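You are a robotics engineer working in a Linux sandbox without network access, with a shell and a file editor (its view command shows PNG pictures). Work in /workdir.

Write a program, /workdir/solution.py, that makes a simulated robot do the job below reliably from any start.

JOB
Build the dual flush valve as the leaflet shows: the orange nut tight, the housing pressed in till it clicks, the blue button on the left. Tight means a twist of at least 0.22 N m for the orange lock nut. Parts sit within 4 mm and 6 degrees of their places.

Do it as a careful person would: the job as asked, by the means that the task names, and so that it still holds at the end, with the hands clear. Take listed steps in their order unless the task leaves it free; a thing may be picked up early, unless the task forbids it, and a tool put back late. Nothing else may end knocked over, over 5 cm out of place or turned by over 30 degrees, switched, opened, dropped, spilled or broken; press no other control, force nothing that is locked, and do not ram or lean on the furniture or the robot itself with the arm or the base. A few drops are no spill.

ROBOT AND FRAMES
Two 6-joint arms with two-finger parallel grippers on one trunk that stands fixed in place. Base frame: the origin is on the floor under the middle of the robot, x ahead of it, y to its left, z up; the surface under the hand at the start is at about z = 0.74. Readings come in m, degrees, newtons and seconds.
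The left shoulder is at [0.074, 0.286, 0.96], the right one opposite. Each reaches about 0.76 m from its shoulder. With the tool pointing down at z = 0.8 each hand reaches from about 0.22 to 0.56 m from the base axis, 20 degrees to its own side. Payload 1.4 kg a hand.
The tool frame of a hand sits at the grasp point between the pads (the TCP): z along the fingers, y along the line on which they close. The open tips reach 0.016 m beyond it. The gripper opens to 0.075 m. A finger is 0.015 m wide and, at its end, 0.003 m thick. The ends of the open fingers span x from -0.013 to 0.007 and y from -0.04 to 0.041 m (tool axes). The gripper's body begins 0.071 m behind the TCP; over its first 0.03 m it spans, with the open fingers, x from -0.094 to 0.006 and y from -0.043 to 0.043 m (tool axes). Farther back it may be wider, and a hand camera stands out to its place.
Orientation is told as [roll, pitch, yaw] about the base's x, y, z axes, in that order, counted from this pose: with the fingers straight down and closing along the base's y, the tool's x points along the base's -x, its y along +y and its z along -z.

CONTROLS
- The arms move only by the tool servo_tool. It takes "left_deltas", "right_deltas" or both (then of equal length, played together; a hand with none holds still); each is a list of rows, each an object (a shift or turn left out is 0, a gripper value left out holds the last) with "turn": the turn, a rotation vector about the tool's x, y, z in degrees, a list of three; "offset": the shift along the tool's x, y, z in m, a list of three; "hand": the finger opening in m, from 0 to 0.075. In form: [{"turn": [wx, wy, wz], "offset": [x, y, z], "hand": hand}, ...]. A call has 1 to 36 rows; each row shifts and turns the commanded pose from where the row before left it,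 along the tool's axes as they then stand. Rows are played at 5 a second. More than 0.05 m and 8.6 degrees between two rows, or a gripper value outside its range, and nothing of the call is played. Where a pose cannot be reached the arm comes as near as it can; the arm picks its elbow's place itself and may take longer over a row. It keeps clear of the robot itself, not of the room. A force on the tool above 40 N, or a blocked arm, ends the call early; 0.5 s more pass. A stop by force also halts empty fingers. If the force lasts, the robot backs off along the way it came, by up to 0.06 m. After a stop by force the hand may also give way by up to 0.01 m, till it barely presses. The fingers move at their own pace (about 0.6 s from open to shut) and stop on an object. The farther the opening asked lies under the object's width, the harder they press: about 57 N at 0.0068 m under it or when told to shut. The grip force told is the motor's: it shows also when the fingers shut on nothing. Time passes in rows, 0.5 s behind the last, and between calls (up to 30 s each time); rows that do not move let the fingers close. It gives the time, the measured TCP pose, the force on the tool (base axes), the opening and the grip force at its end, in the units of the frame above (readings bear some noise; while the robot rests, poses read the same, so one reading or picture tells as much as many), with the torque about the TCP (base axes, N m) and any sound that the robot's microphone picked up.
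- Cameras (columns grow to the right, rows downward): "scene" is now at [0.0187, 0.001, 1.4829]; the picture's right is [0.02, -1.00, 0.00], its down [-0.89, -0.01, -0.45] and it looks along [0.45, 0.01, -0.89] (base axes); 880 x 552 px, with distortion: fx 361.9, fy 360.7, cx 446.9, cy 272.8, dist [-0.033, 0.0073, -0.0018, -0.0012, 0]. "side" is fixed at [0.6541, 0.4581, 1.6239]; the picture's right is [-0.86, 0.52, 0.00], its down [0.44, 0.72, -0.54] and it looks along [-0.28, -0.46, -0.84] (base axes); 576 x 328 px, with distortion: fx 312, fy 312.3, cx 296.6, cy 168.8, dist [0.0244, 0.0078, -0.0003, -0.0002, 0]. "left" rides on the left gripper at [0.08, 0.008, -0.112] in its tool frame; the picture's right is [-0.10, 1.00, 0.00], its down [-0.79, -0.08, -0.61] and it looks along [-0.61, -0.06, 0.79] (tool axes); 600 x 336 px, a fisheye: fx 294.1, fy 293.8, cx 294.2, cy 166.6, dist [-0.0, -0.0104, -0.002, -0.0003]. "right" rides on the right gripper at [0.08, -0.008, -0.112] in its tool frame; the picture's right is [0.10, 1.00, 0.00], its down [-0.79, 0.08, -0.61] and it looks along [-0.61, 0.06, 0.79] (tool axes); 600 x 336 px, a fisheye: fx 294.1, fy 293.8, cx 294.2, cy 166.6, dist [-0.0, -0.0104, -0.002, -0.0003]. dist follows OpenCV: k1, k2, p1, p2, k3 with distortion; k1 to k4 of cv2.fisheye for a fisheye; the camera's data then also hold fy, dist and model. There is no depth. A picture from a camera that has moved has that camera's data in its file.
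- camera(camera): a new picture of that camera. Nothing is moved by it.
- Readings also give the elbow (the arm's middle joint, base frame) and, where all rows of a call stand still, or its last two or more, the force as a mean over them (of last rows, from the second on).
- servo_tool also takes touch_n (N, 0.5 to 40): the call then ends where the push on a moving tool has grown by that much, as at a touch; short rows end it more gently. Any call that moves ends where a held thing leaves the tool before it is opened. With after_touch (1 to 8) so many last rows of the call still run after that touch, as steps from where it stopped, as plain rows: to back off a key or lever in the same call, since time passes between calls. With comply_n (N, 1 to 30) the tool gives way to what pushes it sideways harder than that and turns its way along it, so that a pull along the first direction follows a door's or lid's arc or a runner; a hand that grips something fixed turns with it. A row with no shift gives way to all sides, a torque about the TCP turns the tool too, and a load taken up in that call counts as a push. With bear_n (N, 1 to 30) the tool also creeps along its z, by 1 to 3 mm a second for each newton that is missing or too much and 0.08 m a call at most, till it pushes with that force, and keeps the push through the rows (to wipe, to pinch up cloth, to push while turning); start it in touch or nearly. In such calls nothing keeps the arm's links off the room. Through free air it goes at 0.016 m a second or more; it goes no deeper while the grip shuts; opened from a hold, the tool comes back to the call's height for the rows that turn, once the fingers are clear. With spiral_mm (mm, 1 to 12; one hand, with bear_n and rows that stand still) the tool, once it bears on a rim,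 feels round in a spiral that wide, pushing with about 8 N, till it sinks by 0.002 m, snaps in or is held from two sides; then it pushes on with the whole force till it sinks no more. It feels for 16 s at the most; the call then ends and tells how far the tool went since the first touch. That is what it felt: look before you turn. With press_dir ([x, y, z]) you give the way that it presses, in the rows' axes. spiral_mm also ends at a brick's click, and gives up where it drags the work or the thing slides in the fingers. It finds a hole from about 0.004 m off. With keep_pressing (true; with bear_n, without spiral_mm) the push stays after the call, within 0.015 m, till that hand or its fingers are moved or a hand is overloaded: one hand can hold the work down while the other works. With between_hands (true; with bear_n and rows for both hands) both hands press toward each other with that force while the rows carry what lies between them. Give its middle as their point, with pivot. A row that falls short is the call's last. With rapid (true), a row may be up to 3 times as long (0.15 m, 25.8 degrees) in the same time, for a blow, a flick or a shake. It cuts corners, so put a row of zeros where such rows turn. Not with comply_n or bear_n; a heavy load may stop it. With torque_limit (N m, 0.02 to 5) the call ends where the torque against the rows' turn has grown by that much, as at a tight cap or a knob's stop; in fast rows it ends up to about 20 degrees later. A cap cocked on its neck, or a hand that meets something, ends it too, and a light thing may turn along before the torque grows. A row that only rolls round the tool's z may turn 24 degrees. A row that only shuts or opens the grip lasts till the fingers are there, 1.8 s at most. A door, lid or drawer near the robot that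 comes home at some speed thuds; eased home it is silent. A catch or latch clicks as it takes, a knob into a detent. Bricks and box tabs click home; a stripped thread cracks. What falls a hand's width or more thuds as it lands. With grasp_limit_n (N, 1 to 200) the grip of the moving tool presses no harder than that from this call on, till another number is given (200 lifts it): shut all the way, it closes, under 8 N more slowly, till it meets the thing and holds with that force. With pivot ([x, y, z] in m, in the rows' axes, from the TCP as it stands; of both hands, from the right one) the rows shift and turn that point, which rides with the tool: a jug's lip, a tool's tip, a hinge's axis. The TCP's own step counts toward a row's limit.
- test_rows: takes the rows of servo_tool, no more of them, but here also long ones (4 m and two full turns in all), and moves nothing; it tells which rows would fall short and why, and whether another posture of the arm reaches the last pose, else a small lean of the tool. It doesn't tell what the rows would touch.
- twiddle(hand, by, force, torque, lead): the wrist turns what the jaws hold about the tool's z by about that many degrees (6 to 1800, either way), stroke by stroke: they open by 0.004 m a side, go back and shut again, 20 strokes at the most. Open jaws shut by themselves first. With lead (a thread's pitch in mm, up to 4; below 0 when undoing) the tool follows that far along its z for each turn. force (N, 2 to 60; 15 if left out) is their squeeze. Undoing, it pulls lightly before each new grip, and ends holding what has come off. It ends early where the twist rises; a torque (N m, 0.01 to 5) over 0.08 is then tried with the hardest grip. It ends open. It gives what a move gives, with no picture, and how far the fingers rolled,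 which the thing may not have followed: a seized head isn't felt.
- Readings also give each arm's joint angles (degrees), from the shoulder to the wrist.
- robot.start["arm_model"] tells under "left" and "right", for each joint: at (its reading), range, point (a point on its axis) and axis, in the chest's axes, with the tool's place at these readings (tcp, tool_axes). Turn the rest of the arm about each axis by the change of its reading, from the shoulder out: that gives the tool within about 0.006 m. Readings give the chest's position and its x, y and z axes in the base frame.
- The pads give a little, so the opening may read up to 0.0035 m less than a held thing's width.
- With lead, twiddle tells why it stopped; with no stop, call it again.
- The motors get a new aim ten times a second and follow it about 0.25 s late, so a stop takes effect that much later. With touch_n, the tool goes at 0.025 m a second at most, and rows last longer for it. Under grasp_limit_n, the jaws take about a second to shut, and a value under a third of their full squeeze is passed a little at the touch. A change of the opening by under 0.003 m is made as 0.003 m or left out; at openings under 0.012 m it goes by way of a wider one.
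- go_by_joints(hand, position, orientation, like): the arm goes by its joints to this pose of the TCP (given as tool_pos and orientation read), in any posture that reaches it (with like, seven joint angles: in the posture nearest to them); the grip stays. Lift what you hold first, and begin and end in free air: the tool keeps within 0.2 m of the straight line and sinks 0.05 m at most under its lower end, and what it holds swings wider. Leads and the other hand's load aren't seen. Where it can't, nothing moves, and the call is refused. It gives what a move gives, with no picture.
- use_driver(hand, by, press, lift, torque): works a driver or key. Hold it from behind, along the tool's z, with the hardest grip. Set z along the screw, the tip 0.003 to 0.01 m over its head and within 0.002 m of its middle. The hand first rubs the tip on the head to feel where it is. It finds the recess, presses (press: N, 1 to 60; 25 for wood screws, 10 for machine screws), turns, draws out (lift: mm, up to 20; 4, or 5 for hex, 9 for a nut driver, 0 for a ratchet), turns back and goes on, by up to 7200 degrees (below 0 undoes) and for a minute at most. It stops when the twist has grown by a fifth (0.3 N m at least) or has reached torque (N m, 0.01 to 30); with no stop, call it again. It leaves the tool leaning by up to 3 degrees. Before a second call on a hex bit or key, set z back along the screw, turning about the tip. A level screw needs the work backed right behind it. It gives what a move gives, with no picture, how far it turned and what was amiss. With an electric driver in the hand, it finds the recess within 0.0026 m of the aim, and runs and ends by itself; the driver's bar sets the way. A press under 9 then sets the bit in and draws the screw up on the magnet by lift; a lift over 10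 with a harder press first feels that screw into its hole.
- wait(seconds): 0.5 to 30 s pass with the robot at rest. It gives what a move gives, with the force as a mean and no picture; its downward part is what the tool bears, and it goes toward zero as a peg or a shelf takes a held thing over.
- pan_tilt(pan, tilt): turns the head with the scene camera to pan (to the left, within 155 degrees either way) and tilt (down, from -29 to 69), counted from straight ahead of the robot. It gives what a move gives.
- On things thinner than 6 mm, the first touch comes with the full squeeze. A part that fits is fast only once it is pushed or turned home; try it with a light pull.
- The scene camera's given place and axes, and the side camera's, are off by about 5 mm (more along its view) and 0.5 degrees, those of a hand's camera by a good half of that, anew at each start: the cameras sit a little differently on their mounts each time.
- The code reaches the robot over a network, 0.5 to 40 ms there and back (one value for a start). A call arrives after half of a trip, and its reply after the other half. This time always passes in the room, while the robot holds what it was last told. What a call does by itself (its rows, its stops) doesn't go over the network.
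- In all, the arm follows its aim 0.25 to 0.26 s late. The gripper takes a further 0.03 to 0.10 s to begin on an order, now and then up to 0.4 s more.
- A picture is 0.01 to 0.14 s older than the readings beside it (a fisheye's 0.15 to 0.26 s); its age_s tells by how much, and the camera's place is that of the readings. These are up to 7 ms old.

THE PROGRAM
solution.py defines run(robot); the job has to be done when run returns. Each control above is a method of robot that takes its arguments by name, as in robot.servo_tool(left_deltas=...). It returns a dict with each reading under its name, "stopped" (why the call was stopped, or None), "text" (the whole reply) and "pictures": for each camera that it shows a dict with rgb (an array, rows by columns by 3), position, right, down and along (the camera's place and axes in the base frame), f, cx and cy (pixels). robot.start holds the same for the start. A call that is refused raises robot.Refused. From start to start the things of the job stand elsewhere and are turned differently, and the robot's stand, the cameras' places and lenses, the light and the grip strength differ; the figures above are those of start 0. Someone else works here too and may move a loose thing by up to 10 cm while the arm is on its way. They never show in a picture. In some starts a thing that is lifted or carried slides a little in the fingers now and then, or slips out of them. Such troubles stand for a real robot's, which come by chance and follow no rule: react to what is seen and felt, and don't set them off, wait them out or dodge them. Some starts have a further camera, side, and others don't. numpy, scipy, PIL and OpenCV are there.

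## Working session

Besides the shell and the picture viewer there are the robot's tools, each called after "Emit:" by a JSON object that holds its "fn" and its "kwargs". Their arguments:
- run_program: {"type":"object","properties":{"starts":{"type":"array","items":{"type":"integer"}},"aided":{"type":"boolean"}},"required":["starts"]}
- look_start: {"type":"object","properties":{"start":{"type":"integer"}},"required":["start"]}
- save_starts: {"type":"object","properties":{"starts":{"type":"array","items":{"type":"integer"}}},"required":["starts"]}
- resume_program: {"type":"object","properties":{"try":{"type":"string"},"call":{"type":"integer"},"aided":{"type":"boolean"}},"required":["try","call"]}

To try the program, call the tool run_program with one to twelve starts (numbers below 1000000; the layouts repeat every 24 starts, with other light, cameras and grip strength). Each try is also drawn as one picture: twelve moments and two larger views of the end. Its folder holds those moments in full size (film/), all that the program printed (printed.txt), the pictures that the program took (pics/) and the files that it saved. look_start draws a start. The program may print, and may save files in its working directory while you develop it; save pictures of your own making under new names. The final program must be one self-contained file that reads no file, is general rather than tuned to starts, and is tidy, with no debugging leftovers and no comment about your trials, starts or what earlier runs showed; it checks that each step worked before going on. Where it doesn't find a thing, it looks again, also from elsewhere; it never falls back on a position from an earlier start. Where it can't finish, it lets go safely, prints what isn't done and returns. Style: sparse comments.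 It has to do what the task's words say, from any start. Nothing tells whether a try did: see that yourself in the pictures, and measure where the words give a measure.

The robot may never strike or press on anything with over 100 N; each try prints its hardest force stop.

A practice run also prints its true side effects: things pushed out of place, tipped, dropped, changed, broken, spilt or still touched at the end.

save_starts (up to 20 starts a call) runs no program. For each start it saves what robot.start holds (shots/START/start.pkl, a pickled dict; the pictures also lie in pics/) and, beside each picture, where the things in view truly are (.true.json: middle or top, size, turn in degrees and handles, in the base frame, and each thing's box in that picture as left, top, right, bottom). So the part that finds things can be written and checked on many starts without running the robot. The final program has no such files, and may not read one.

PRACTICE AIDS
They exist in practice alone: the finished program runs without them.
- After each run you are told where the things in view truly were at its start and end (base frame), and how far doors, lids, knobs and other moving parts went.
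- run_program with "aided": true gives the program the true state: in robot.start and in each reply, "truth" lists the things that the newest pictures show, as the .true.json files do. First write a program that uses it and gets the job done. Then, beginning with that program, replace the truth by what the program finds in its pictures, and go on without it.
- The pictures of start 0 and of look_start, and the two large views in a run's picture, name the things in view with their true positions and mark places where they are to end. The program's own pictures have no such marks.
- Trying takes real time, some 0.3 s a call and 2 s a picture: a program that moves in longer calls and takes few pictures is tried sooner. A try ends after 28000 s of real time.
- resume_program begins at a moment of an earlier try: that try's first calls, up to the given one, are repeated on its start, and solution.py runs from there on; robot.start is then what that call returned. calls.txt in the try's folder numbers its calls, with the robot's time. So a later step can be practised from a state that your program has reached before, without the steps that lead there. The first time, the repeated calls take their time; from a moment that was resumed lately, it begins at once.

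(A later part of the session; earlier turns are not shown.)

```bash
cd /workdir; cat src/b_vision.py; cat dev/debug.py; cat dev/rp.py dev/l.sh
```

```text
# ---------------------------------------------------------------- edge models

BRIGHT = np.ones(3) / np.sqrt(3)
ANY = np.zeros(3)


def ticks(a, b):
    return np.linspace(a, b, int(np.clip((b - a) / 8 + 2, 2, 16)))


def outside(beyond):
    return np.linalg.norm(np.maximum(beyond, 0), axis=1) + np.minimum(beyond.max(1), 0)


class Shape:
    """Solids that hide things and edges to look for; given in mm, kept in m.

    An edge's hint is the change of colour met on crossing it outward. The skin is a set of points
    on the outside, the core one inside the material.
    """

    def __init__(self):
        self.tubes, self.hulls, self.walls, self.edges = [], [], [], []
        self.skin = self.core = np.zeros((0, 3))

    def circle(self, radius, z, at=(0, 0), hint=ANY):
        a = np.linspace(0, 2 * np.pi, int(np.clip(4 * radius, 20, 64)), endpoint=False)
        out = np.c_[np.cos(a), np.sin(a), 0 * a]
        self._add(out * radius + (*at, z), np.cross(UP, out), out, hint)
        return self

    def line(self, a, b, out=UP, hint=ANY, step=2.5):
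        a, b = np.array(a, float), np.array(b, float)
        n = max(2, int(np.linalg.norm(b - a) / step))
        self._add(a + (b - a) * ((np.arange(n) + 0.5) / n)[:, None], unit(b - a), np.array(out, float), hint)
        return self

    def rect(self, half_x, half_y, z, at=(0, 0), hint=ANY, step=2.5, trim=1.0):
        for s in (-1, 1):
            x, y = at[0] + s * half_x, at[1] + s * half_y
            self.line((x, at[1] - half_y + trim, z), (x, at[1] + half_y - trim, z), (s, 0, 0), hint, step)
            self.line((at[0] - half_x + trim, y, z), (at[0] + half_x - trim, y, z), (0, s, 0), hint, step)
        return self

    def wall(self, radius, z0, z1, at=(0, 0), hint=ANY):
        n = int(np.clip((z1 - z0) / 1.5, 2, 30))
        z = z0 + (z1 - z0) * (np.arange(n) + 0.5) / n
        self.walls.append((np.array(at) * MM, radius * MM, z * MM, hint))
        return self

    def tube(self, outer, z0, z1, bore=0.0, at=(0, 0)):
        self.tubes.append(np.array([*at, bore, outer, z0, z1]) * MM)
        self._cover([(*at, z) + outer * heading(a) for z in ticks(z0, z1) for a in np.arange(16) * np.pi / 8])
        return self

    def block(self, half_x, half_y, z0, z1, at=(0, 0)):
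        """A box with all its edges."""
        for x in (-half_x, half_x):
            for y in (-half_y, half_y):
                self.line((at[0] + x, at[1] + y, z0 + 1), (at[0] + x, at[1] + y, z1 - 1), (x, y, 0))
        return self.rect(half_x, half_y, z0, at).rect(half_x, half_y, z1, at).box(half_x, half_y, z0, z1, at)

    def box(self, half_x, half_y, z0, z1, at=(0, 0)):
        self._cover([(at[0] + x, at[1] + y, z)
                     for x in ticks(-half_x, half_x) for y in ticks(-half_y, half_y) for z in (z0, z1)])
        return self.hull([(1, 0, 0, at[0] + half_x), (-1, 0, 0, half_x - at[0]), (0, 1, 0, at[1] + half_y),
                          (0, -1, 0, half_y - at[1]), (0, 0, 1, z1), (0, 0, -1, -z0)])

    def hull(self, planes):
        """A solid in which a x + b y + c z <= d for each plane (a, b, c, d)."""
        planes = np.array(planes, float)
        self.hulls.append(planes / np.linalg.norm(planes[:, :3], axis=1, keepdims=True) * (1, 1, 1, MM))
        return self

    def filled(self, xs, ys, zs):
        self.core = np.vstack([self.core, np.array(list(product(xs, ys, zs))) * MM])
        return self

    def filled_ring(self, radius, *zs):
        for a in np.arange(12) * np.pi / 6:
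            self.filled([radius * np.cos(a)], [radius * np.sin(a)], zs)
        return self

    def _cover(self, points):
        self.skin = np.vstack([self.skin, np.array(points) * MM])
        self.middle = (self.skin.min(0) + self.skin.max(0)) / 2
        self.radius = np.linalg.norm(self.skin - self.middle, axis=1).max()

    def _add(self, points, along, out, hint):
        self.edges.append(np.hstack([points * MM] + [np.broadcast_to(v, points.shape) for v in (along, out, hint)]))

    def outline(self, eye):
        """Rows of point, tangent, outward direction and hint, as seen from eye."""
        rows = list(self.edges)
        for at, radius, z, hint in self.walls:
            to_eye = eye[:2] - at
            turn = np.arccos(min(1.0, radius / max(np.linalg.norm(to_eye), 1e-9)))
            for s in (-1, 1):
                out = heading(np.arctan2(to_eye[1], to_eye[0]) + s * turn)
                row = np.tile(np.r_[at + radius * out[:2], 0, UP, out, hint], (len(z), 1))
                row[:, 2] = z
                rows.append(row)
        return np.vstack(rows)

    def hides(self, eye, points, grow):
        """Which points lie behind this shape's solids, these grown by so much."""
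        ray = points - eye
        ray = np.where(np.abs(ray) < 1e-9, 1e-9, ray)
        hidden = np.zeros(len(points), bool)
        for planes in self.hulls:
            rate = ray @ planes[:, :3].T + 1e-12
            t = (planes[:, 3] + grow - planes[:, :3] @ eye) / rate
            hidden |= np.where(rate < 0, t, 0).max(1, initial=0) < np.where(rate > 0, t, 1).min(1, initial=1)
        for x, y, bore, outer, z0, z1 in self.tubes:
            a, b = (z0 - grow - eye[2]) / ray[:, 2], (z1 + grow - eye[2]) / ray[:, 2]
            t0, t1 = np.maximum(np.minimum(a, b), 0), np.minimum(np.maximum(a, b), 1)
            start, flat = eye[:2] - (x, y), ray[:, :2]
            nearest = np.clip(-(flat @ start) / (flat ** 2).sum(1), t0, np.maximum(t0, t1))
            r = [np.linalg.norm(start + flat * t[:, None], axis=1) for t in (nearest, t0, t1)]
            hidden |= (t0 < t1) & (r[0] < outer + grow) & (np.maximum(r[1], r[2]) > bore - grow)
        return hidden

    def distance(self, points):
        """About how far each point lies outside the solids."""
        nearest = np.full(len(points), np.inf)
        for planes in self.hulls:
            beyond = points @ planes[:, :3].T - planes[:, 3]
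            nearest = np.minimum(nearest, outside(beyond))
        for x, y, bore, outer, z0, z1 in self.tubes:
            r, z = np.hypot(points[:, 0] - x, points[:, 1] - y), points[:, 2]
            nearest = np.minimum(nearest, outside(np.c_[r - outer, (bore or -1) - r, z0 - z, z - z1]))
        return nearest


class Picture:
    def __init__(self, data):
        self.data = data
        self.rgb = cv2.GaussianBlur(np.asarray(data["rgb"], np.float32), (0, 0), 0.5)
        self.focal = np.array([data["f"], data.get("fy", data["f"])])
        self.centre = np.array([data["cx"], data["cy"]])
        self.dist = np.array(data.get("dist", np.zeros(5)), float)
        self.fisheye = data.get("model") == "fisheye"
        u, _, vt = np.linalg.svd(np.array([data["right"], data["down"], data["along"]], float).T)
        self.told = pose(data["position"], u @ vt)
        self.arm = self.width = self.mount = self.camera = self.clear = self.edges = self.tints = None
        self.free = np.zeros(self.rgb.shape[:2], np.uint8)
        self.free[3:-3, 3:-3] = 1
        if self.fisheye:
            v, u = np.indices(self.free.shape)
            self.free[np.hypot(u - self.centre[0], v - self.centre[1]) > 0.99 * data["f"]] = 0

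    def project(self, points):
        k = self.dist
        r = np.maximum(np.hypot(points[..., 0], points[..., 1]), 1e-9)
        if self.fisheye:
            a = np.arctan2(r, points[..., 2])
            b = np.minimum(a * a, 2.5)
            flat = points[..., :2] * (a * (1 + b * (k[0] + b * (k[1] + b * (k[2] + b * k[3])))) / r)[..., None]
        else:
            x, y = (points[..., i] / np.maximum(points[..., 2], 1e-3) for i in (0, 1))
            b = np.minimum(x * x + y * y, 3.0)
            g = 1 + b * (k[0] + b * (k[1] + b * k[4]))
            flat = np.stack([x * g + 2 * k[2] * x * y + k[3] * (b + 2 * x * x),
                             y * g + 2 * k[3] * x * y + k[2] * (b + 2 * y * y)], -1)
        return flat * self.focal + self.centre

    def rays(self, pixels):
        pixels = np.asarray(pixels, float).reshape(-1, 1, 2)
        k = np.array([[self.focal[0], 0, self.centre[0]], [0, self.focal[1], self.centre[1]], [0, 0, 1]])
        flat = (cv2.fisheye if self.fisheye else cv2).undistortPoints(pixels, k, self.dist).reshape(-1, 2)
        return unit(np.c_[flat, np.ones(len(flat))])

    def shows(self, pixels, mask=None):
        mask = self.free if mask is None else mask
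        u = np.clip(np.rint(pixels[..., 0]), 0, mask.shape[1] - 1).astype(int)
        v = np.clip(np.rint(pixels[..., 1]), 0, mask.shape[0] - 1).astype(int)
        return mask[v, u] > 0

    def colours(self, pixels):
        flat = pixels.reshape(-1, 2).astype(np.float32)
        grid = np.resize(flat, (len(flat) // 256 + 1, 256, 2))
        values = cv2.remap(self.rgb, grid[..., 0], grid[..., 1], cv2.INTER_CUBIC, borderMode=cv2.BORDER_REPLICATE)
        return values.reshape(-1, 3)[:len(flat)].reshape(*pixels.shape[:-1], 3)


class Term:
    """A shape in a picture; place(x) is its pose in the camera's frame for the unknowns x."""

    def __init__(self, picture, shape, place, screens=(), mask=None, weight=1.0, thing=None):
        self.picture, self.shape, self.place = picture, shape, place
        self.screens, self.mask, self.weight, self.thing = screens, mask, weight, thing

    def in_view(self, points, x):
        """The pixels of these points of the shape, and which of them nothing else hides."""
        points = apply(self.place(x), points)
        pixels = self.picture.project(points)
        keep = self.picture.shows(pixels, self.mask) & (points[:, 2] > 0.01)
        for shape, place, grow in self.screens:
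            back = inv(place(x))
            keep[keep] = ~shape.hides(back[:3, 3], apply(back, points[keep]), grow)
        return pixels, keep

    def sample(self, x):
        t = self.place(x)
        eye = inv(t)[:3, 3]
        rows = self.shape.outline(eye)
        rows = rows[~self.shape.hides(eye, rows[:, :3], -0.25 * MM)]
        pixels, keep = self.in_view(rows[:, :3], x)
        rows, pixels = rows[keep], pixels[keep]
        along, out = (self.picture.project(apply(t, rows[:, :3] + 1e-4 * rows[:, i:i + 3])) - pixels for i in (3, 6))
        normal = unit(along)[:, ::-1] * (1, -1)
        normal *= np.where((normal * out).sum(1) < 0, -1, 1)[:, None]
        self.points, self.hints, self.pixels, self.normal = rows[:, :3], rows[:, 9:], pixels, normal
        return len(rows)

    def slopes(self, x, basis):
        """How far each sample moves along its normal for each column of basis, in pixels."""
        moved = np.array([apply(self.place(x + 0.01 * b), self.points) for b in basis.T])
        return ((self.picture.project(moved) - self.pixels) * self.normal).sum(2).T / 0.01

    def peaks(self, reach):
        """For each half pixel along the normals: where the best edge near it lies, and its strength."""
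        s = np.arange(-2 * reach - 2, 2 * reach + 3) / 2
        line = self.pixels[:, None] + self.normal[:, None] * s[:, None]
        along = (self.normal[:, ::-1] * (1, -1))[:, None]
        colour = sum(self.picture.colours(line + along * k) for k in (-1.2, 0, 1.2)) / 3
        slope = colour[:, 2:] - colour[:, :-2]
        size = np.where(self.hints.any(1)[:, None], np.einsum("nsc,nc->ns", slope, self.hints),
                        np.linalg.norm(slope, axis=2))
        before, here, after = size[:, :-2], size[:, 1:-1], size[:, 2:]
        floor = 3.0 + 0.03 * colour[:, 2:-2].mean(2)
        peak = (here >= before) & (here > after) & (here > floor) & self.picture.shows(line[:, 2:-2], self.mask)
        spot = s[2:-2] + 0.25 * np.clip((before - after) / np.minimum(before - 2 * here + after, -1e-6), -1, 1)
        strength = np.where(peak, (here - floor) / (np.maximum(here, floor) + floor), 0)
        return spot, strength


def nearest_edges(spot, strength, width):
    """Tables over the half pixels: the edge that draws most there, and how strongly."""
    grid = (np.arange(spot.shape[1]) - spot.shape[1] // 2) / 2
    order = np.argsort(-strength, axis=1)[:, :10]
    spot, strength = np.take_along_axis(spot, order, 1), np.take_along_axis(strength, order, 1)
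    draw = strength[:, None] / (1 + ((spot[:, None] - grid[:, None]) / width) ** 2)
    best = draw.argmax(2)
    return np.take_along_axis(spot, best, 1), np.take_along_axis(strength, best, 1)


class Fit:
    """Finds the unknowns that lay the terms' edges on those of their pictures.

    The prior has mean 0 and the covariance spread @ spread.T; a vector means its diagonal.
    """

    NOISE = 1.2

    def __init__(self, terms, spread, tries=150, start=None):
        self.terms = terms
        self.basis = np.diag(spread)[:, np.asarray(spread) > 0] if np.ndim(spread) == 1 else spread
        self.z = np.zeros(self.basis.shape[1]) if start is None else np.linalg.lstsq(self.basis, start, None)[0]
        self.info = np.eye(len(self.z))
        self.support = self.score = 0.0
        self.counts, self.supports = [0] * len(terms), [0.0] * len(terms)
        if tries:
            self._round(None, (4.0, 2.0, 1.0), tries)
        for reach, widths in ((5, (1.5, 1.0)), (3, (0.8,)), (3, (0.7,))):
            self._round(reach, widths, 1)
        self.x = self.basis @ self.z
        self.cov = self.basis @ np.linalg.inv(self.info) @ self.basis.T

    def count(self, *things, picture=None, weights=1):
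        chosen = [term.thing in things and picture in (None, term.picture) for term in self.terms]
        return (np.array(self.counts) * weights)[chosen].sum()

    def backing(self, *things, picture=None):
        """How well the pictures show these things' edges where they were laid, from 0 to 1."""
        return self.count(*things, picture=picture, weights=self.supports) / max(self.count(*things, picture=picture), 1)

    def _round(self, reach, widths, tries):
        x = self.basis @ self.z
        self.counts = [term.sample(x) for term in self.terms]
        live = [term for term, n in zip(self.terms, self.counts) if n]
        if not live:
            return
        slopes = np.vstack([term.slopes(x, self.basis) for term in live])
        weight = np.concatenate([np.full(len(term.pixels), term.weight) for term in live]) / self.NOISE ** 2
        if reach is None:
            reach = int(np.clip(2.5 * np.percentile(np.linalg.norm(slopes, axis=1), 85) + 3, 4, 45))
        spot, strength = (np.vstack(part) for part in zip(*(term.peaks(reach) for term in live)))
        steps = np.random.default_rng(0).normal(size=(tries, len(self.z))) * np.linspace(0, 1.3, tries)[:, None]
        rows = np.arange(len(slopes))
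        for width in widths:
            where, power = nearest_edges(spot, strength, width)
            for turn in range(6):
                shift = steps @ slopes.T
                index = np.clip(np.rint(2 * shift).astype(int) + 2 * reach, 0, 4 * reach)
                miss = where[rows, index] - shift
                near = 1 / (1 + (miss / width) ** 2)
                draw = power[rows, index] * near
                if turn == 5:
                    break
                w = draw * near * weight
                info = (slopes.T * w[:, None]) @ slopes + np.eye(len(self.z))
                pull = (w * miss) @ slopes - steps - self.z
                steps = steps + np.linalg.solve(info, pull[..., None])[..., 0]
            gain = draw @ weight * max(width, 1.0) ** 2 - ((steps + self.z) ** 2).sum(1)
            order = np.argsort(-gain)
            steps = steps[order[:max(1, len(steps) // 2)]]
        best = order[0]
        self.z, self.info, self.score = self.z + steps[0], info[best], gain[best]
        self.support = draw[best].mean()
        self.miss, self.draw = miss[best], draw[best]
        self.supports = [d.mean() if len(d) else 0.0 for d in np.split(draw[best], np.cumsum(self.counts)[:-1])]


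import pickle as _pk, time as _time, traceback as _tb, os as _os, base64 as _b64
np.set_printoptions(precision=2,suppress=True,linewidth=220)
_LOG=[]; _REC=[]; _S={'n':0,'job':None,'truth':{},'depth':0,'clock':0,'t0':_time.time()}
_TN={'red valve seal':'red seal','green valve float':'green float','blue valve float':'blue float','float cage':'cage','orange lock nut':'orange nut','valve bridge':'bridge','blue push button':'blue button','green push button':'green button','bridge leg':'leg','flush valve outlet':'outlet'}
def log(*a):
    with open('log.txt','a') as f: f.write('%4d %4.0fs '%(_S['n'],_S['clock'])+' '.join(str(x) for x in a)+'\n')
def _mm(v): return np.asarray(v)/np.array([MM]*3+[DEG]*3)[:len(v)]
class _Proxy:
    def __init__(s,r): s._r=r; s.start=r.start; s.Refused=r.Refused
    def __getattr__(s,k):
        f=getattr(s._r,k)
        def g(**kw):
            r=f(**kw); _S['n']+=1;
            if k=='go_by_joints': log('RESET',kw['hand'])
            _S['clock']=r.get('clock',_S['clock']); t=r.get('text','')
            extra=[l for l in t.split('\n') if l and not l.startswith(('clock','left_','right_','chest','head pan','left joints allow','right joints allow'))]
            if k!='camera' and (r.get('stopped') or extra): log('REPLY',r.get('stopped'),' / '.join(extra)[:400])
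            if k=='camera' and r.get('truth'): _S['truth']=r['truth']
            return r
        return g
def _wrap(cls,name,after=None,before=None):
    f=getattr(cls,name)
    def g(self,*a,**k):
        if before: before(self,*a,**k)
        r=f(self,*a,**k)
        if after: after(self,r,*a,**k)
        return r
    setattr(cls,name,g)
def _rel(p):
    t=inv(_S['job'].scene.outlet.pose)@p.pose
    return np.r_[t[:3,3]/MM,t[:2,2]/DEG,yaw_of(t)/DEG].round(1)
def _true(p):
    T=_S['truth']; o=[t for t in T if 'outlet' in t['name']]
    c=[t for t in T if _TN.get(t['name'],t['name']) in p.name]
    if not o or not c: return ''
    e=apply(inv(_S['job'].scene.outlet.pose)@p.pose,p.shape.middle)/MM
    v=[((np.array(t['centre'])-(*o[0]['centre'][:2],BOARD_Z))/MM,t) for t in c]; v,t=min(v,key=lambda x:np.linalg.norm(x[0]-e))
    return 'true mid %s tilt %s yaw %s err %s'%(v.round(0),t['tilt'],t['yaw'],(e-v).round(1))
def _overlay(fit):
    ims=[]
    for pic in dict.fromkeys(t.picture for t in fit.terms):
        ts=[t for t in fit.terms if t.picture is pic]; sc=3
        im=cv2.resize((255*(np.asarray(pic.data['rgb'])/255.)**.7).astype(np.uint8),None,fx=sc,fy=sc,interpolation=cv2.INTER_CUBIC)
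        for k,t in enumerate(ts):
            if t.sample(fit.x):
                for u,v in t.pixels[::2]: cv2.circle(im,(int(((u+.5)*sc-.5)*16),int(((v+.5)*sc-.5)*16)),10,[(0,255,255),(255,0,255),(255,255,0),(0,255,0)][k%4],-1,cv2.LINE_AA,4)
        t=ts[min(2,len(ts)-1)]; u,v=pic.project(apply(t.place(fit.x),t.shape.middle)); w,h=240,200
        u=int(np.clip(u-w/2,0,600-w))*sc; v=int(np.clip(v-h/2,0,336-h))*sc
        ims.append(im[v:v+h*sc,u:u+w*sc][::-1,::-1])
    cv2.imwrite('o%04d.jpg'%_S['n'],np.hstack(ims)[...,::-1])
def _acc(self,r,fit):
    pics=list(dict.fromkeys(t.picture for t in fit.terms)); free=[t for t in fit.poses if isinstance(t,Part)]
    log('  fit',' '.join('%s B%d/%.2f O%d/%.2f'%(p.arm.hand[0],fit.count(self.board,picture=p),fit.backing(self.board,picture=p),fit.count(self.outlet,picture=p),fit.backing(self.outlet,picture=p)) for p in pics),'z %.1f'%np.linalg.norm(fit.z[:18]),'zp %.1f'%np.linalg.norm(fit.z[18:]))
    for t in free: log('      ',t.name,'%d/%.2f/%.2f'%(fit.count(t),fit.backing(t),trust(fit,t)),_rel(t),_true(t))
    if free: _overlay(fit)
    _REC.append(('fit',_S['n'],[(None,p.arm.hand,p.arm.q.copy(),p.width) for p in pics],_state(_S['job'])))
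def _fit(self,fit,pictures,free=None,tries=60):
    if tries==250: log('  wide',*['%s %.2f'%(t.name,trust(fit,t)) for t in free])
_wrap(Scene,'fit',_fit); _wrap(Scene,'accept',_acc)
_wrap(Scene,'mend',lambda s,r,p,a:log('  MEND',p.arm.hand,'%.2f'%a,r))
_wrap(Scene,'sight',lambda s,r,p:log('  SIGHT',p.arm.hand,r))
_wrap(Eyes,'digest',lambda j,r,*a,**k:r and log('  MISSING',*[p.name for p in r]))
_wrap(Scene,'fit_mount',lambda s,r,a,p:log('mount',a.hand,r,_mm(gap(a.mount,a.told_mount))))
def _cmd(a,r,*x,**k):
    _REC.append(('cmd',_S['n'],a.hand,a.aim.copy(),a.q.copy(),a.force,a.torque,a.width))
_wrap(Arm,'command',_cmd)
_wrap(Arm,'glide',lambda a,r,goal,frame,*x,**k:log('  glide',a.hand,'miss',_mm(gap(a.pose@frame,goal)).round(1),_rel(a.held) if a.held else '','F',a.force,'push',x[1] if len(x)>1 else k.get('push','')))
_wrap(Arm,'settle',lambda a,r,goal,frame,w,*x,**k:log('  settle',_S['n']-_S['n0'],'%.1f'%a.miss(goal,frame,w),_mm(gap(a.pose@frame,goal)).round(1)),lambda *a,**k:_S.update(n0=_S['n']))
_wrap(Arm,'set_fingers',lambda a,r,o,*x,**k:log('  fingers',a.hand,round(o/MM,1),'->',round(a.width/MM,1),r[a.hand+'_grasp_force']))
def _ident(j,r,*a):
    for p in j.parts: log('   ',p.name,*((_rel(p),_true(p)) if p.parent else [None]))
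_wrap(Eyes,'identify',_ident)
_search=search
def search(part,pictures,known,rests,*a,**k):
    t=_time.time(); r=_search(part,pictures,known,rests,*a,**k); log('  search',part.name,len(rests),'%.2f'%r[0],None if r[1] is None else (r[1][:3,3]/MM).round(0),'%.0fs'%(_time.time()-t)); return r
def _show(x):
    if isinstance(x,Part): return x.name
    if isinstance(x,Arm): return x.hand
    if isinstance(x,float): return '%.4f'%x
    if isinstance(x,np.ndarray) and x.shape==(4,4): return '[%s az %.0f t %.0f]'%(x[:3,3].round(3),np.arctan2(-x[0,1],x[1,1])/DEG,np.arctan2(-x[2,0],-x[2,2])/DEG)
    return ''
for _c in (Fitter,Job):
  for _n,_f in list(vars(_c).items()):
    if callable(_f) and _n not in('watch','__init__','persist','build'): _wrap(_c,_n,None,lambda j,*a,_n=_n,**k:log(_n.upper(),*map(_show,a)))
_wrap(Eyes,'survey',None,lambda j:log('SURVEY'))
_wrap(Fitter,'plunge',lambda j,r,p,*a:log('  plunged',_rel(p),'F',p.parent.force))
_wrap(Fitter,'align',lambda j,r,p,t,g:log('  aligned',_mm(gap(p.pose,t(g))).round(1)))
_wrap(Job,'stroke',lambda j,r,n,a,ang,sq,idle:log('  twists',np.round(r,2),'idle %.2f'%np.median(idle),'level %.1f'%(n.level/MM),'outlet yaw %.1f'%(j.scene.state[-1]/DEG)))
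_wrap(Job,'install',lambda j,r,p,a:log('DONE',p.name,_rel(p),'off %.1f'%(j.scene.misplaced(p)/MM),_true(p),'cpu %.0f real %.0f'%(_time.process_time(),_time.time()-_S['t0'])))
def _state(j):
    sc=j.scene; all_=sc.anchors+sc.parts
    return dict(state=sc.state.copy(),cov=sc.cov.copy(),arms=[dict(mount=a.mount,told_mount=a.told_mount,aim=a.aim,ordered=a.ordered,opening=a.opening,q_seen=a.q_seen,q=a.q,width=a.width,lags=a.lags.copy(),bias=a.bias) for a in sc.arms],
        parts=[(all_.index(p.parent) if p.parent else None,None if p.local is None else p.local.copy(),p.pressed) for p in sc.parts],n=_S['n'],extra={k:v for k,v in vars(j).items() if isinstance(v,(bool,int,float,str))})
def _restore(j,d):
    sc=j.scene; sc.state[:]=d['state']; sc.cov=d['cov']; sc.blind=False; j.lost=set(); _S['n']=d['n']; vars(j).update(d.get('extra',{}))
    for a,x in zip(sc.arms,d['arms']): vars(a).update(x)
    for p,(i,l,pr) in zip(sc.parts,d['parts']):
        p.parent,p.local,p.pressed=(None if i is None else (sc.anchors+sc.parts)[i]),l,pr
        if i in(0,1): sc.arms[i].held=p
def _check(j,*a,**k): _pk.dump(_state(j),open('ck%04d.pkl'%_S['n'],'wb')); log('CHECKPOINT')
for _n in('install','tighten'): _wrap(Job,_n,None,_check)
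_init=Eyes.__init__
def _init2(self,robot): _init(self,robot); _S['job']=self
Eyes.__init__=_init2
_Tinit=Trouble.__init__
Trouble.__init__=lambda s,*a:(log('TROUBLE',*a),_Tinit(s,*a))[1]
_run=run; _CK=None; _main=None
def run(robot):
    robot=_Proxy(robot); t=_time.time()
    try:
        if _CK:
            robot.start={**robot.start,'pictures':{h:robot.camera(camera=h)['pictures'][h] for h in HANDS}}
            job=Job(robot); _restore(job,_pk.loads(_b64.b64decode(_CK))); _S['n']+=2; _main(job)
        elif _main: _main(Job(robot))
        else: _run(robot)
    except Exception:
        log(_tb.format_exc()); print(_tb.format_exc()[-400:])
    log('END real %.0fs cpu %.0f'%(_time.time()-t,_time.process_time())); _pk.dump(_REC,open('rec.pkl','wb'))
"""Offline replay: Run('021_start11').at(51) -> job, pictures (state after that fit)."""
exec(open('/workdir/dev/vis.py').read())
from PIL import Image
_src=open('/workdir/dev/debug.py').read(); _S={}
exec(_src[_src.index('def _state(j)'):_src.index('def _check(')])
def loadpic(f):
    x=json.load(open(f)); x['rgb']=np.array(Image.open(f[:-5]+'.png').convert('RGB')); return x
def rel(job,p):
    t=inv(job.scene.outlet.pose)@p.pose
    return np.r_[t[:3,3]/MM,t[:2,2]/DEG,yaw_of(t)/DEG].round(1)
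class Run:
    start=pickle.load(open('/workdir/shots/0/start.pkl','rb'))
    def __init__(s,name):
        s.d='/workdir/runs/'+name; s.rec=pickle.load(open(s.d+'/rec.pkl','rb'))
        calls=[int(l.split()[0]) for l in open(s.d+'/calls.txt') if 'camera' in l]
        files=sorted((f for f in glob.glob(s.d+'/pics/*.json') if '/000_' not in f and 'true' not in f),key=lambda f:int(f.split('/')[-1].split('_')[0]))
        s.files=dict(zip(calls,files)); s.fits={r[1]:r for r in s.rec if r[0]=='fit' and r[2]}
    def at(s,n):
        _,_,ps,state=s.fits[n]; job=Job(s); _restore(job,pickle.loads(pickle.dumps(state))); pics=[]
        for _,h,q,w in ps:
            k=max(c for c,f in s.files.items() if c<=n and f.endswith(h+'.json')); p=Picture(loadpic(s.files[k])); arm=job.arms[HANDS.index(h)]
            p.arm,p.width,p.mount=arm,w,arm.mount; p.camera=inv(job.scene.board.pose)@arm.pose@arm.mount; pics.append(prepare(p))
        return job,pics
    def cmds(s,a,b):
        for r in s.rec:
            if r[0]=='cmd' and a<=r[1]<=b: print(r[1],r[2][0],'aim',(r[3]/DEG).round(1),'q',(r[4]/DEG).round(1),'F',r[5],'w %.1f'%(r[7]/MM))
def show(fit,thing,pic,w=120,h=100,sc=5,dots=True):
    ts=[t for t in fit.terms if t.picture is pic and t.thing is thing]; t=ts[0]
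    u,v=pic.project(apply(t.place(fit.x),t.shape.middle))
    if not dots: t=Term(pic,t.shape,lambda x:pose((0,0,-1))); ts=[t]
    return draw(ts,fit.x,sc,(u,v,w,h))[::-1,::-1]
#!/bin/bash
# l.sh RUN from to [grep -v pattern]
awk -v a=${2:-0} -v b=${3:-99999} '($1+0>=a && $1+0<=b)' /workdir/runs/$1/log.txt | grep -v "CHECKP\|^$\|${4:-XXXX}" | sed 's/  */ /g; s/\[ /[/g; s/\. /  /g; s/\.\]/]/g; s/-0 /0 /g; s/  */ /g; s/ [0-9]*s / /; s/true mid/T/; s/ push $//; s/glide \(left\|right\) miss/g/' | cut -c1-${W:-150}
```

```bash
cd /workdir; cat src/f_find.py; cat dev/t3.py dev/dry.py
```

```text
# ---------------------------------------------------------------- finding loose parts

TILE = 40 * MM
TILES = [np.array([x, y, 0]) * TILE for x in np.arange(-6, 5) + 0.25 for y in np.arange(-13, 14)]
SPOTS = np.array([(x, y, 0) for x in np.arange(-4.5, 5) for y in np.arange(-4.5, 5)]) * TILE / 10
BOARD_MIDDLE, BOARD_HALF = np.array([MAT_X, 0]) * MM, np.array([0.150, 0.390])


def ground(points):
    """The height of table, board or outlet plate under these points, in the board's frame."""
    on_board, on_plate = (np.abs(points[..., :2] - BOARD_MIDDLE) < BOARD_HALF), np.abs(points[..., :2]) < (0.055, 0.075)
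    return np.where(on_board.all(-1), STRIP[2] * MM * on_plate.all(-1), TABLE_Z - BOARD_Z)


def resting(shape, turn, spots):
    """The spots raised so that the shape, turned so, stands on the ground there."""
    skin = shape.skin @ turn.T
    skin = skin[skin[:, 2] < skin[:, 2].min() + 10 * MM]
    return spots + UP * ((ground(spots[:, None] + skin) - skin[:, 2]).max(1) - spots[:, 2])[:, None]


def tints(picture):
    """Masks of the colours that parts have, judged against the mat."""
    mat = np.array([(x, y, 0) for x in np.arange(-0.14, 0.11, 0.02) for y in np.arange(-0.36, 0.37, 0.02)])
    pixels = picture.project(apply(inv(picture.camera), mat))
    seen = picture.colours(pixels)[picture.shows(pixels, picture.clear)]
    level = np.percentile(seen, 40, axis=0) + 1 if len(seen) > 20 else np.array([46.0, 42.0, 38.0])
    rgb = picture.rgb * (level.mean() / level) + 6
    r, g, b = np.moveaxis(rgb, 2, 0)
    grey = rgb.min(2) > 0.74 * rgb.max(2)
    return {"red": (r > 2.2 * g) & (r > 2.2 * b), "orange": (r > 1.4 * g) & (r > 2.3 * b) & (g > 1.3 * b),
            "green": (g > 1.3 * r) & (g > 1.3 * b), "blue": (b > 1.5 * r) & (b > 1.25 * g),
            "grey": grey, "pale": grey & (g > 1.7 * level.mean())}


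def edge_maps(picture):
    """For eight directions, how much more of an edge than usual runs near each pixel."""
    dx, dy = (cv2.Sobel(picture.rgb, cv2.CV_32F, *order) / 8 for order in ((1, 0), (0, 1)))
    floor, whole = 2.5 + 0.03 * picture.rgb.mean(2), np.sqrt((dx ** 2 + dy ** 2).sum(2))
    v, u = np.indices(whole.shape, np.float32)
    maps = []
    for c, s in zip(np.cos(np.arange(8) * np.pi / 8).tolist(), np.sin(np.arange(8) * np.pi / 8).tolist()):
        size = np.linalg.norm(c * dx + s * dy, axis=2)
        beside = np.maximum(*(cv2.remap(size, u + k * c, v + k * s, cv2.INTER_LINEAR) for k in (-1, 1)))
        edge = np.maximum(size - floor, 0) / (size + floor) * (size >= beside) * (size > 0.9 * whole)
        edge = cv2.GaussianBlur(cv2.dilate(np.sqrt(edge), np.ones((3, 3), np.uint8)), (0, 0), 0.8)
        maps.append((edge - 0.7 * cv2.blur(edge, (25, 25)) - 0.1) * picture.clear)
    return np.array(maps, np.float16)


def prepare(picture):
    """Marks what the picture shows beside its own gripper, and in which colours."""
    v, u = np.mgrid[1:picture.free.shape[0]:3, 1:picture.free.shape[1]:3]
    far = apply(picture.mount, picture.rays(np.c_[u.ravel(), v.ravel()]))
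    hidden = gripper_solid(round(picture.width / MM)).hides(picture.mount[:3, 3], far, 2 * MM).reshape(u.shape)
    picture.clear = picture.free * (1 - cv2.resize(hidden.astype(np.uint8), picture.free.shape[::-1]))
    picture.tints = {name: cv2.dilate(mask.astype(np.uint8), np.ones((2, 2), np.uint8)) * picture.clear
                     for name, mask in tints(picture).items()}
    return picture


@lru_cache(None)
def template(shape, direction):
    """Some of the shape's edge points, and as many a little farther along, as seen from that direction."""
    eye = shape.middle + 0.35 * unit(np.array(direction, float))
    rows = shape.outline(eye)
    rows = rows[~shape.hides(eye, rows[:, :3], -0.25 * MM)]
    rows = rows[np.linspace(0, len(rows) - 1, min(len(rows), 80)).astype(int)]
    return np.vstack([rows[:, :3], rows[:, :3] + 1e-4 * rows[:, 3:6], shape.core]), len(rows)


def pixel_index(picture, pixels):
    height, width = picture.free.shape
    return np.clip(pixels[..., 1] + 0.5, 0, height - 1).astype(int), np.clip(pixels[..., 0] + 0.5, 0, width - 1).astype(int)


def tint_share(part, pictures, place):
    """The share of the part's material that has its colour, if it stands at this place."""
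    hits = seen = 0
    for picture in pictures:
        index = pixel_index(picture, picture.project(apply(inv(picture.camera) @ place, part.shape.core)))
        hits, seen = hits + picture.tints[part.tint][index].sum(), seen + picture.clear[index].sum()
    return hits / (seen + 1)


def trust(fit, part):
    """How well edges and colour show the part where the fit has laid it."""
    hits = seen = 1
    for term in fit.terms:
        if term.thing is part:
            pixels, keep = term.in_view(part.shape.core, fit.x)
            mask = term.picture.tints["grey" if part.tint == "pale" else part.tint]
            hits, seen = hits + mask[pixel_index(term.picture, pixels[keep])].sum(), seen + keep.sum()
    return fit.backing(part) * (0.3 + 0.7 * hits / seen) * min(fit.count(part) / 30, 1)


def views_of(pictures, point, most=5):
    """The pictures that show this point from nearest."""
    views = []
    for picture in pictures:
        seen = apply(inv(picture.camera), point)
        if np.linalg.norm(seen) < 0.55 and picture.shows(picture.project(seen), picture.clear):
            views.append((np.linalg.norm(seen), len(views), picture))
    return [view[2] for view in sorted(views)[:most]]


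def attitudes(part, tile, rests):
    """The ways in which the part may lie on this tile."""
    beyond = np.abs(tile[:2] - BOARD_MIDDLE) - BOARD_HALF
    edge = np.eye(3)[beyond.argmax()] * np.sign(tile[beyond.argmax()])
    leans = [0, 11, 22] if abs(beyond.max()) < 0.6 * TILE + 15 * MM else [0]
    for rest in map(rot, np.radians(rests)):
        if part.symmetry == ROUND and abs(rest[2, 2]) > 0.99:
            yaws = [0]
        else:
            period = 2 * np.pi / (part.symmetry if abs(rest[2, 2]) > 0.99 else 1)
            yaws = np.linspace(0, period, int(period * part.shape.radius / (7 * MM)) + 1, endpoint=False)
        for yaw, lean in product(yaws, leans):
            yield rot(np.cross(UP, edge) * lean * DEG) @ rot(UP * yaw) @ rest


def scan(part, tile, turn, views):
    """The spot on a tile at which the part, turned so, matches best."""
    spots = resting(part.shape, turn, tile + SPOTS - turn @ part.shape.middle)
    base, score = pose(spots.mean(0), turn), 0
    for picture in views:
        seen = inv(picture.camera) @ base
        points, n = template(part.shape, tuple(np.rint(5 * unit(inv(seen)[:3, 3] - part.shape.middle))))
        pixels = picture.project(apply(seen, points))
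        along = pixels[n:2 * n] - pixels[:n]
        bins = np.rint(np.arctan2(along[:, 0], -along[:, 1]) * 8 / np.pi).astype(int) % 8
        middles = picture.project(apply(inv(picture.camera), np.vstack([base[:3, 3], spots]) + turn @ part.shape.middle))
        shifts = (middles[1:] - middles[0])[:, None]
        score += picture.edges[(bins, *pixel_index(picture, pixels[:n] + shifts))].mean(1, dtype=float)
        index = pixel_index(picture, pixels[2 * n:] + shifts)
        score += 0.3 * (picture.tints[part.tint][index] - 0.8 * picture.clear[index]).mean(1)
    return score.max() / (len(views) + 1), pose(spots[score.argmax()], turn)


def refine(part, place, pictures, known, grounded=True):
    """The pose near place that fits best, and how convincing it is."""
    def seen(i, at):
        return lambda x: inv(views[i].camera @ pose(x[6 + 3 * i:][:3])) @ at(x)

    def here(x):
        return nudge(place, x[:6])

    views = views_of(pictures, apply(place, part.shape.middle))
    if not views:
        return 0.0, place
    terms = [Term(picture, part.shape, seen(i, here), [(s, seen(i, lambda x, t=t: t), MM) for s, t in known],
                  picture.clear, thing=part) for i, picture in enumerate(views)]
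    sizes = spread(place @ pose(part.shape.middle), (3, 3, 3, 5, 5, 5), place[:3, 3])
    fit = Fit(terms, block_diag(sizes, np.eye(3 * len(views)) * 0.8 * MM), 50)
    found = here(fit.x)
    afloat = grounded * abs(resting(part.shape, found[:3, :3], found[None, :3, 3])[0, 2] - found[2, 3])
    weight = fit.count(part) / (fit.count(part) + 40) / (1 + (afloat / (12 * MM)) ** 2)
    return fit.backing(part) * tint_share(part, views, found) * weight, found


def overlaps(shape, place, known):
    core = apply(place, shape.core)
    return any((other.distance(apply(inv(at), core)) < 0).mean() > 0.15 for other, at in known)


def search(part, pictures, known, rests, tiles=TILES):
    """The part's most convincing place in the board's frame; known lists the shapes and places of other things."""
    for picture in pictures:
        if picture.edges is None:
            picture.edges = edge_maps(picture)
    guesses = []
    for tile in tiles:
        views = views_of(pictures, tile + 10 * MM * UP, 4)
        column = (tile + 1.5 * SPOTS)[:, None] + np.outer(np.linspace(-6, 22, 5) * MM, UP)
        votes = [p.tints[part.tint][pixel_index(p, p.project(apply(inv(p.camera), column)))] for p in views]
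        if views and (np.mean(votes, axis=0) > 0.6).sum() > 5:
            guesses += [scan(part, tile, turn, views) for turn in attitudes(part, tile, rests)]
    tried, results = [], [(0.0, None)]
    for _, place in sorted(guesses, key=lambda guess: -guess[0])[:200]:
        ends = apply(place, part.shape.middle + np.outer([-1, 1], part.shape.middle * UP))
        if all(np.abs(ends - other).max() > 9 * MM for other in tried) and not overlaps(part.shape, place, known):
            tried.append(ends)
            results.append(refine(part, place, pictures, known))
            if len(tried) == 6:
                break
    return max(results, key=lambda result: result[0])
exec(open('/workdir/dev/vis.py').read())
from tools_truth import truth
NAMES={'red valve seal':'red seal','green valve float':'green float','blue valve float':'blue float','float cage':'cage','orange lock nut':'orange nut','valve bridge':'bridge','blue push button':'blue button','green push button':'green button'}
class R: pass
r=R(); r.start=pickle.load(open('shots/0/start.pkl','rb'))
def desc(plan): 
    if plan is None: return 'NONE'
    arm,tool,w=plan; return f"{arm.hand[0]} t{np.arccos(-tool[2,2])/DEG*np.sign(-tool[2,0]+1e-9):.0f}"
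for s in map(int,sys.argv[1:]):
    T=truth(s); job=Job(r); sc=job.scene; sc.blind=False; o=[t for t in T if 'outlet' in t['name']]; o=o[0]['centre'] if o else (.51,-.07)
    sc.state[-6:]=[o[0],o[1],0]*2; P={p.name:p for p in sc.parts}
    for t in T:
        p=P.get(NAMES.get(t['name'],t['name']))
        if p: p.attach(sc.board,upright((*t['centre'][:2],.74 if t['foot_top_z'][0]<.745 and t['tilt']<2 else .749),(t['yaw']+90)*DEG))
    for p,h in zip(sc.parts[6:8],HOLDERS): p.attach(sc.board,sc.board.pose@pose((h[0]*MM,h[1]*MM,0)))
    sc.parts=[p for p in sc.parts if p.parent]; out=[]; t0=time.time()
    for p in sc.parts:
        plan=plan_setting(sc,p); d=desc(plan)
        if not plan:
            plan=plan_setting(sc,p,1.0); d+='>'+desc(plan)
        if not plan:
            t1=time.time(); b=list(islice(berths(sc,p),8)); plan=plan_grasp(sc,p,b,HOVER,1.0); d+='>%d berths %.0fs '%(len(b),time.time()-t1)+desc(plan)
        out.append(f"{p.name[:5]}:"+d)
        p.attach(sc.outlet,sc.outlet.pose@p.seat)
        if 'nut' in p.name:
            a,t,f,l=job.sweep(p); out.append('sweep %s %.0f %.0f..%.0f'%(a.hand[0],t/DEG,f/DEG,l/DEG))
    print(s,o[:2],' | '.join(out),round(time.time()-t0),flush=True)
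"""Dry run of the logic with ideal kinematics and no vision."""
import os,sys; os.makedirs('/tmp/dry',exist_ok=True); os.chdir('/workdir')
exec(open('/workdir/dev/t3.py').read().split('for s in map')[0])
from fake import Fake
truths={s:truth(s) for s in map(int,sys.argv[1:])}
os.chdir('/tmp/dry'); 
exec(open('/workdir/dev/debug.py').read())
Eyes.shoot=lambda j,arms:[]
Scene.fit_mount=lambda *a:True
Scene.shoot=lambda *a:None
def _identify(j,pics,wanted):
    sc=j.scene; T=truths[S]; P={p.name:p for p in sc.parts}
    for t in T:
        p=P.get(NAMES.get(t['name'],t['name']))
        if p and not p.parent: p.attach(sc.board,upright((*t['centre'][:2],.74 if t['foot_top_z'][0]<.745 and t['tilt']<2 else .749),(t['yaw']+90)*DEG))
    for p,h in zip(sc.parts[6:8],HOLDERS):
        if not p.parent: p.attach(sc.board,sc.board.pose@pose((h[0]*MM,h[1]*MM,0)))
Eyes.identify=_identify
_i3=Eyes.__init__
def _i4(j,robot):
    _i3(j,robot); j.lost=set(); o=[t for t in truths[S] if 'outlet' in t['name']]; o=o[0]['centre'] if o else (.51,-.07); j.scene.state[-6:]=[o[0],o[1],0]*2
Eyes.__init__=_i4
trust=lambda f,p:0.5
_overlay=lambda f:None
LAG*=1e-3
class F(Fake):
    def reply(s):
        r=Fake.reply(s); j=_S['job']
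        for h in HANDS:
            r[h+'_grasp_force']=0
            if s.w[h]==0: r[h+'_grip_width']=_S.get('w',0.02)
            nut=j.parts[5]
            if nut.parent and nut.level<NUT_HOME+.3*MM: _S['tw']=_S.get('tw',0)+.02; r[h+'_wrist_torque']=[0,0,_S['tw']]
        return r
    def go_by_joints(s,**k): return s.reply()
_wrap(Fitter,'pick',None,lambda j,p,a,t,w:_S.update(w=w))
for S in truths:
    if os.path.exists('log.txt'): os.remove('log.txt')
    _S.update(n=0,tw=0); t0=time.time(); run(F(globals(),r.start)); print(S,'calls',_S['n'],'%.0fs'%(time.time()-t0)); os.rename('log.txt','log%d.txt'%S)
```

```bash
cd /workdir; grep -n "DONE\|TROUBLE" runs/021_start5/log.txt | cut -c1-170 | tail -32
```

```text
206: 157  294s DONE overflow tube [  0.1  -0.2  45.8  -0.1  -0.1 -15. ] off 0.2 true mid [ 0.  0. 86.] tilt 0 yaw 161.0 err [ 0.1 -0.2 -0.2] cpu 44 real 544
287: 217  394s DONE green float [ -1.   -0.1  51.5  -0.4  -0.2 -45. ] off 1.2 true mid [-1.  0. 62.] tilt 0 yaw -17.0 err [-0.1 -0.1 -0.5] cpu 52 real 734
369: 269  477s DONE blue float [ -0.5   0.2  71.5   0.2  -0.1 -45.1] off 0.5 true mid [ 0.  0. 87.] tilt 0 yaw 129.0 err [-0.4  0.1 -0.5] cpu 59 real 909
458: 338  584s DONE cage [  0.8  -0.5  35.5  -0.    0.4 -15.3] off 0.9 true mid [ 1.  0. 77.] tilt 0 yaw -131.0 err [-0.2 -0.2 -0.5] cpu 69 real 1160
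527: 381  659s DONE orange nut [  0.3  -0.5  35.5  -0.   -0.1 -15. ] off 0.6 true mid [ 0.  0. 45.] tilt 0 yaw -17.0 err [ 0.3 -0.5 -0. ] cpu 76 real 1301
860: 629 1198s DONE left leg [ 0.  45.2 19.   0.3 -0.  30.3] off 0.5 true mid [-1. 45. 87.] tilt 0 yaw -59.0 err [ 1.4  0.2 -0. ] cpu 88 real 2850
923: 674 1266s DONE right leg [ -0.2 -45.2  19.    0.1  -0.3  30. ] off 0.6 true mid [  1. -45.  87.] tilt 0 yaw -59.0 err [-1.1 -0.6 -0. ] cpu 94 real 2979
995: 723 1348s DONE bridge [   0.9   -0.   141.     0.3    0.1 -179.4] off 1.0 true mid [  0.  -1. 146.] tilt 0 yaw 91.0 err [1.  1.  0.5] cpu 102 real 3151
1141: 873 1550s TROUBLE it does not go home
1173: 893 1590s TROUBLE it cannot be set in as it is held
1209: 919 1640s TROUBLE it cannot be set in as it is held
1406:1102 1881s TROUBLE it does not go in
1445:1128 1936s TROUBLE it cannot be set in as it is held
1649:1333 2204s TROUBLE it does not go home
1777:1450 2374s TROUBLE it does not go home
1964:1616 2680s DONE button housing [  1.6   0.3 144.    0.5   0.2   0.4] off 1.8 true mid [  1.   0. 156.] tilt 0 yaw -88.0 err [ 0.7  0.4 -0. ] cpu 259 real 6379
2046:1675 2770s TROUBLE it is not in its place
2084:1692 2803s DONE blue button [  9.5  14.5 130.    2.6   0.3  90.4] off 1.2 true mid [ 10.  14. 154.] tilt 4 yaw -179.0 err [ 0.6  0.7 -0. ] cpu 273 real 6602
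2222:1821 2964s TROUBLE it is not in its place
2267:1867 3097s TROUBLE the way is out of reach
2286:1881 3124s TROUBLE the fingers missed it
2306:1893 3144s TROUBLE the fingers missed it
2326:1906 3172s TROUBLE the fingers missed it
2346:1917 3194s TROUBLE the fingers missed it
2366:1932 3218s TROUBLE the fingers missed it
2407:1953 3256s DONE green button [ 11.2 -11.3 130.    3.1  -0.4   1.5] off 2.1 true mid [ 12. -12. 154.] tilt 5 yaw 1.0 err [ 0.5  0.5 -0. ] cpu 306 real 7373
2431:1969 3286s TROUBLE it cannot be set in as it is held
2453:1981 3313s TROUBLE it is not where it was
2464:1984 3319s TROUBLE it is not where it was
2475:1987 3325s TROUBLE it is not where it was
2486:1990 3331s TROUBLE it is not where it was
2489:1991 3334s TROUBLE the button housing could not be finished
```

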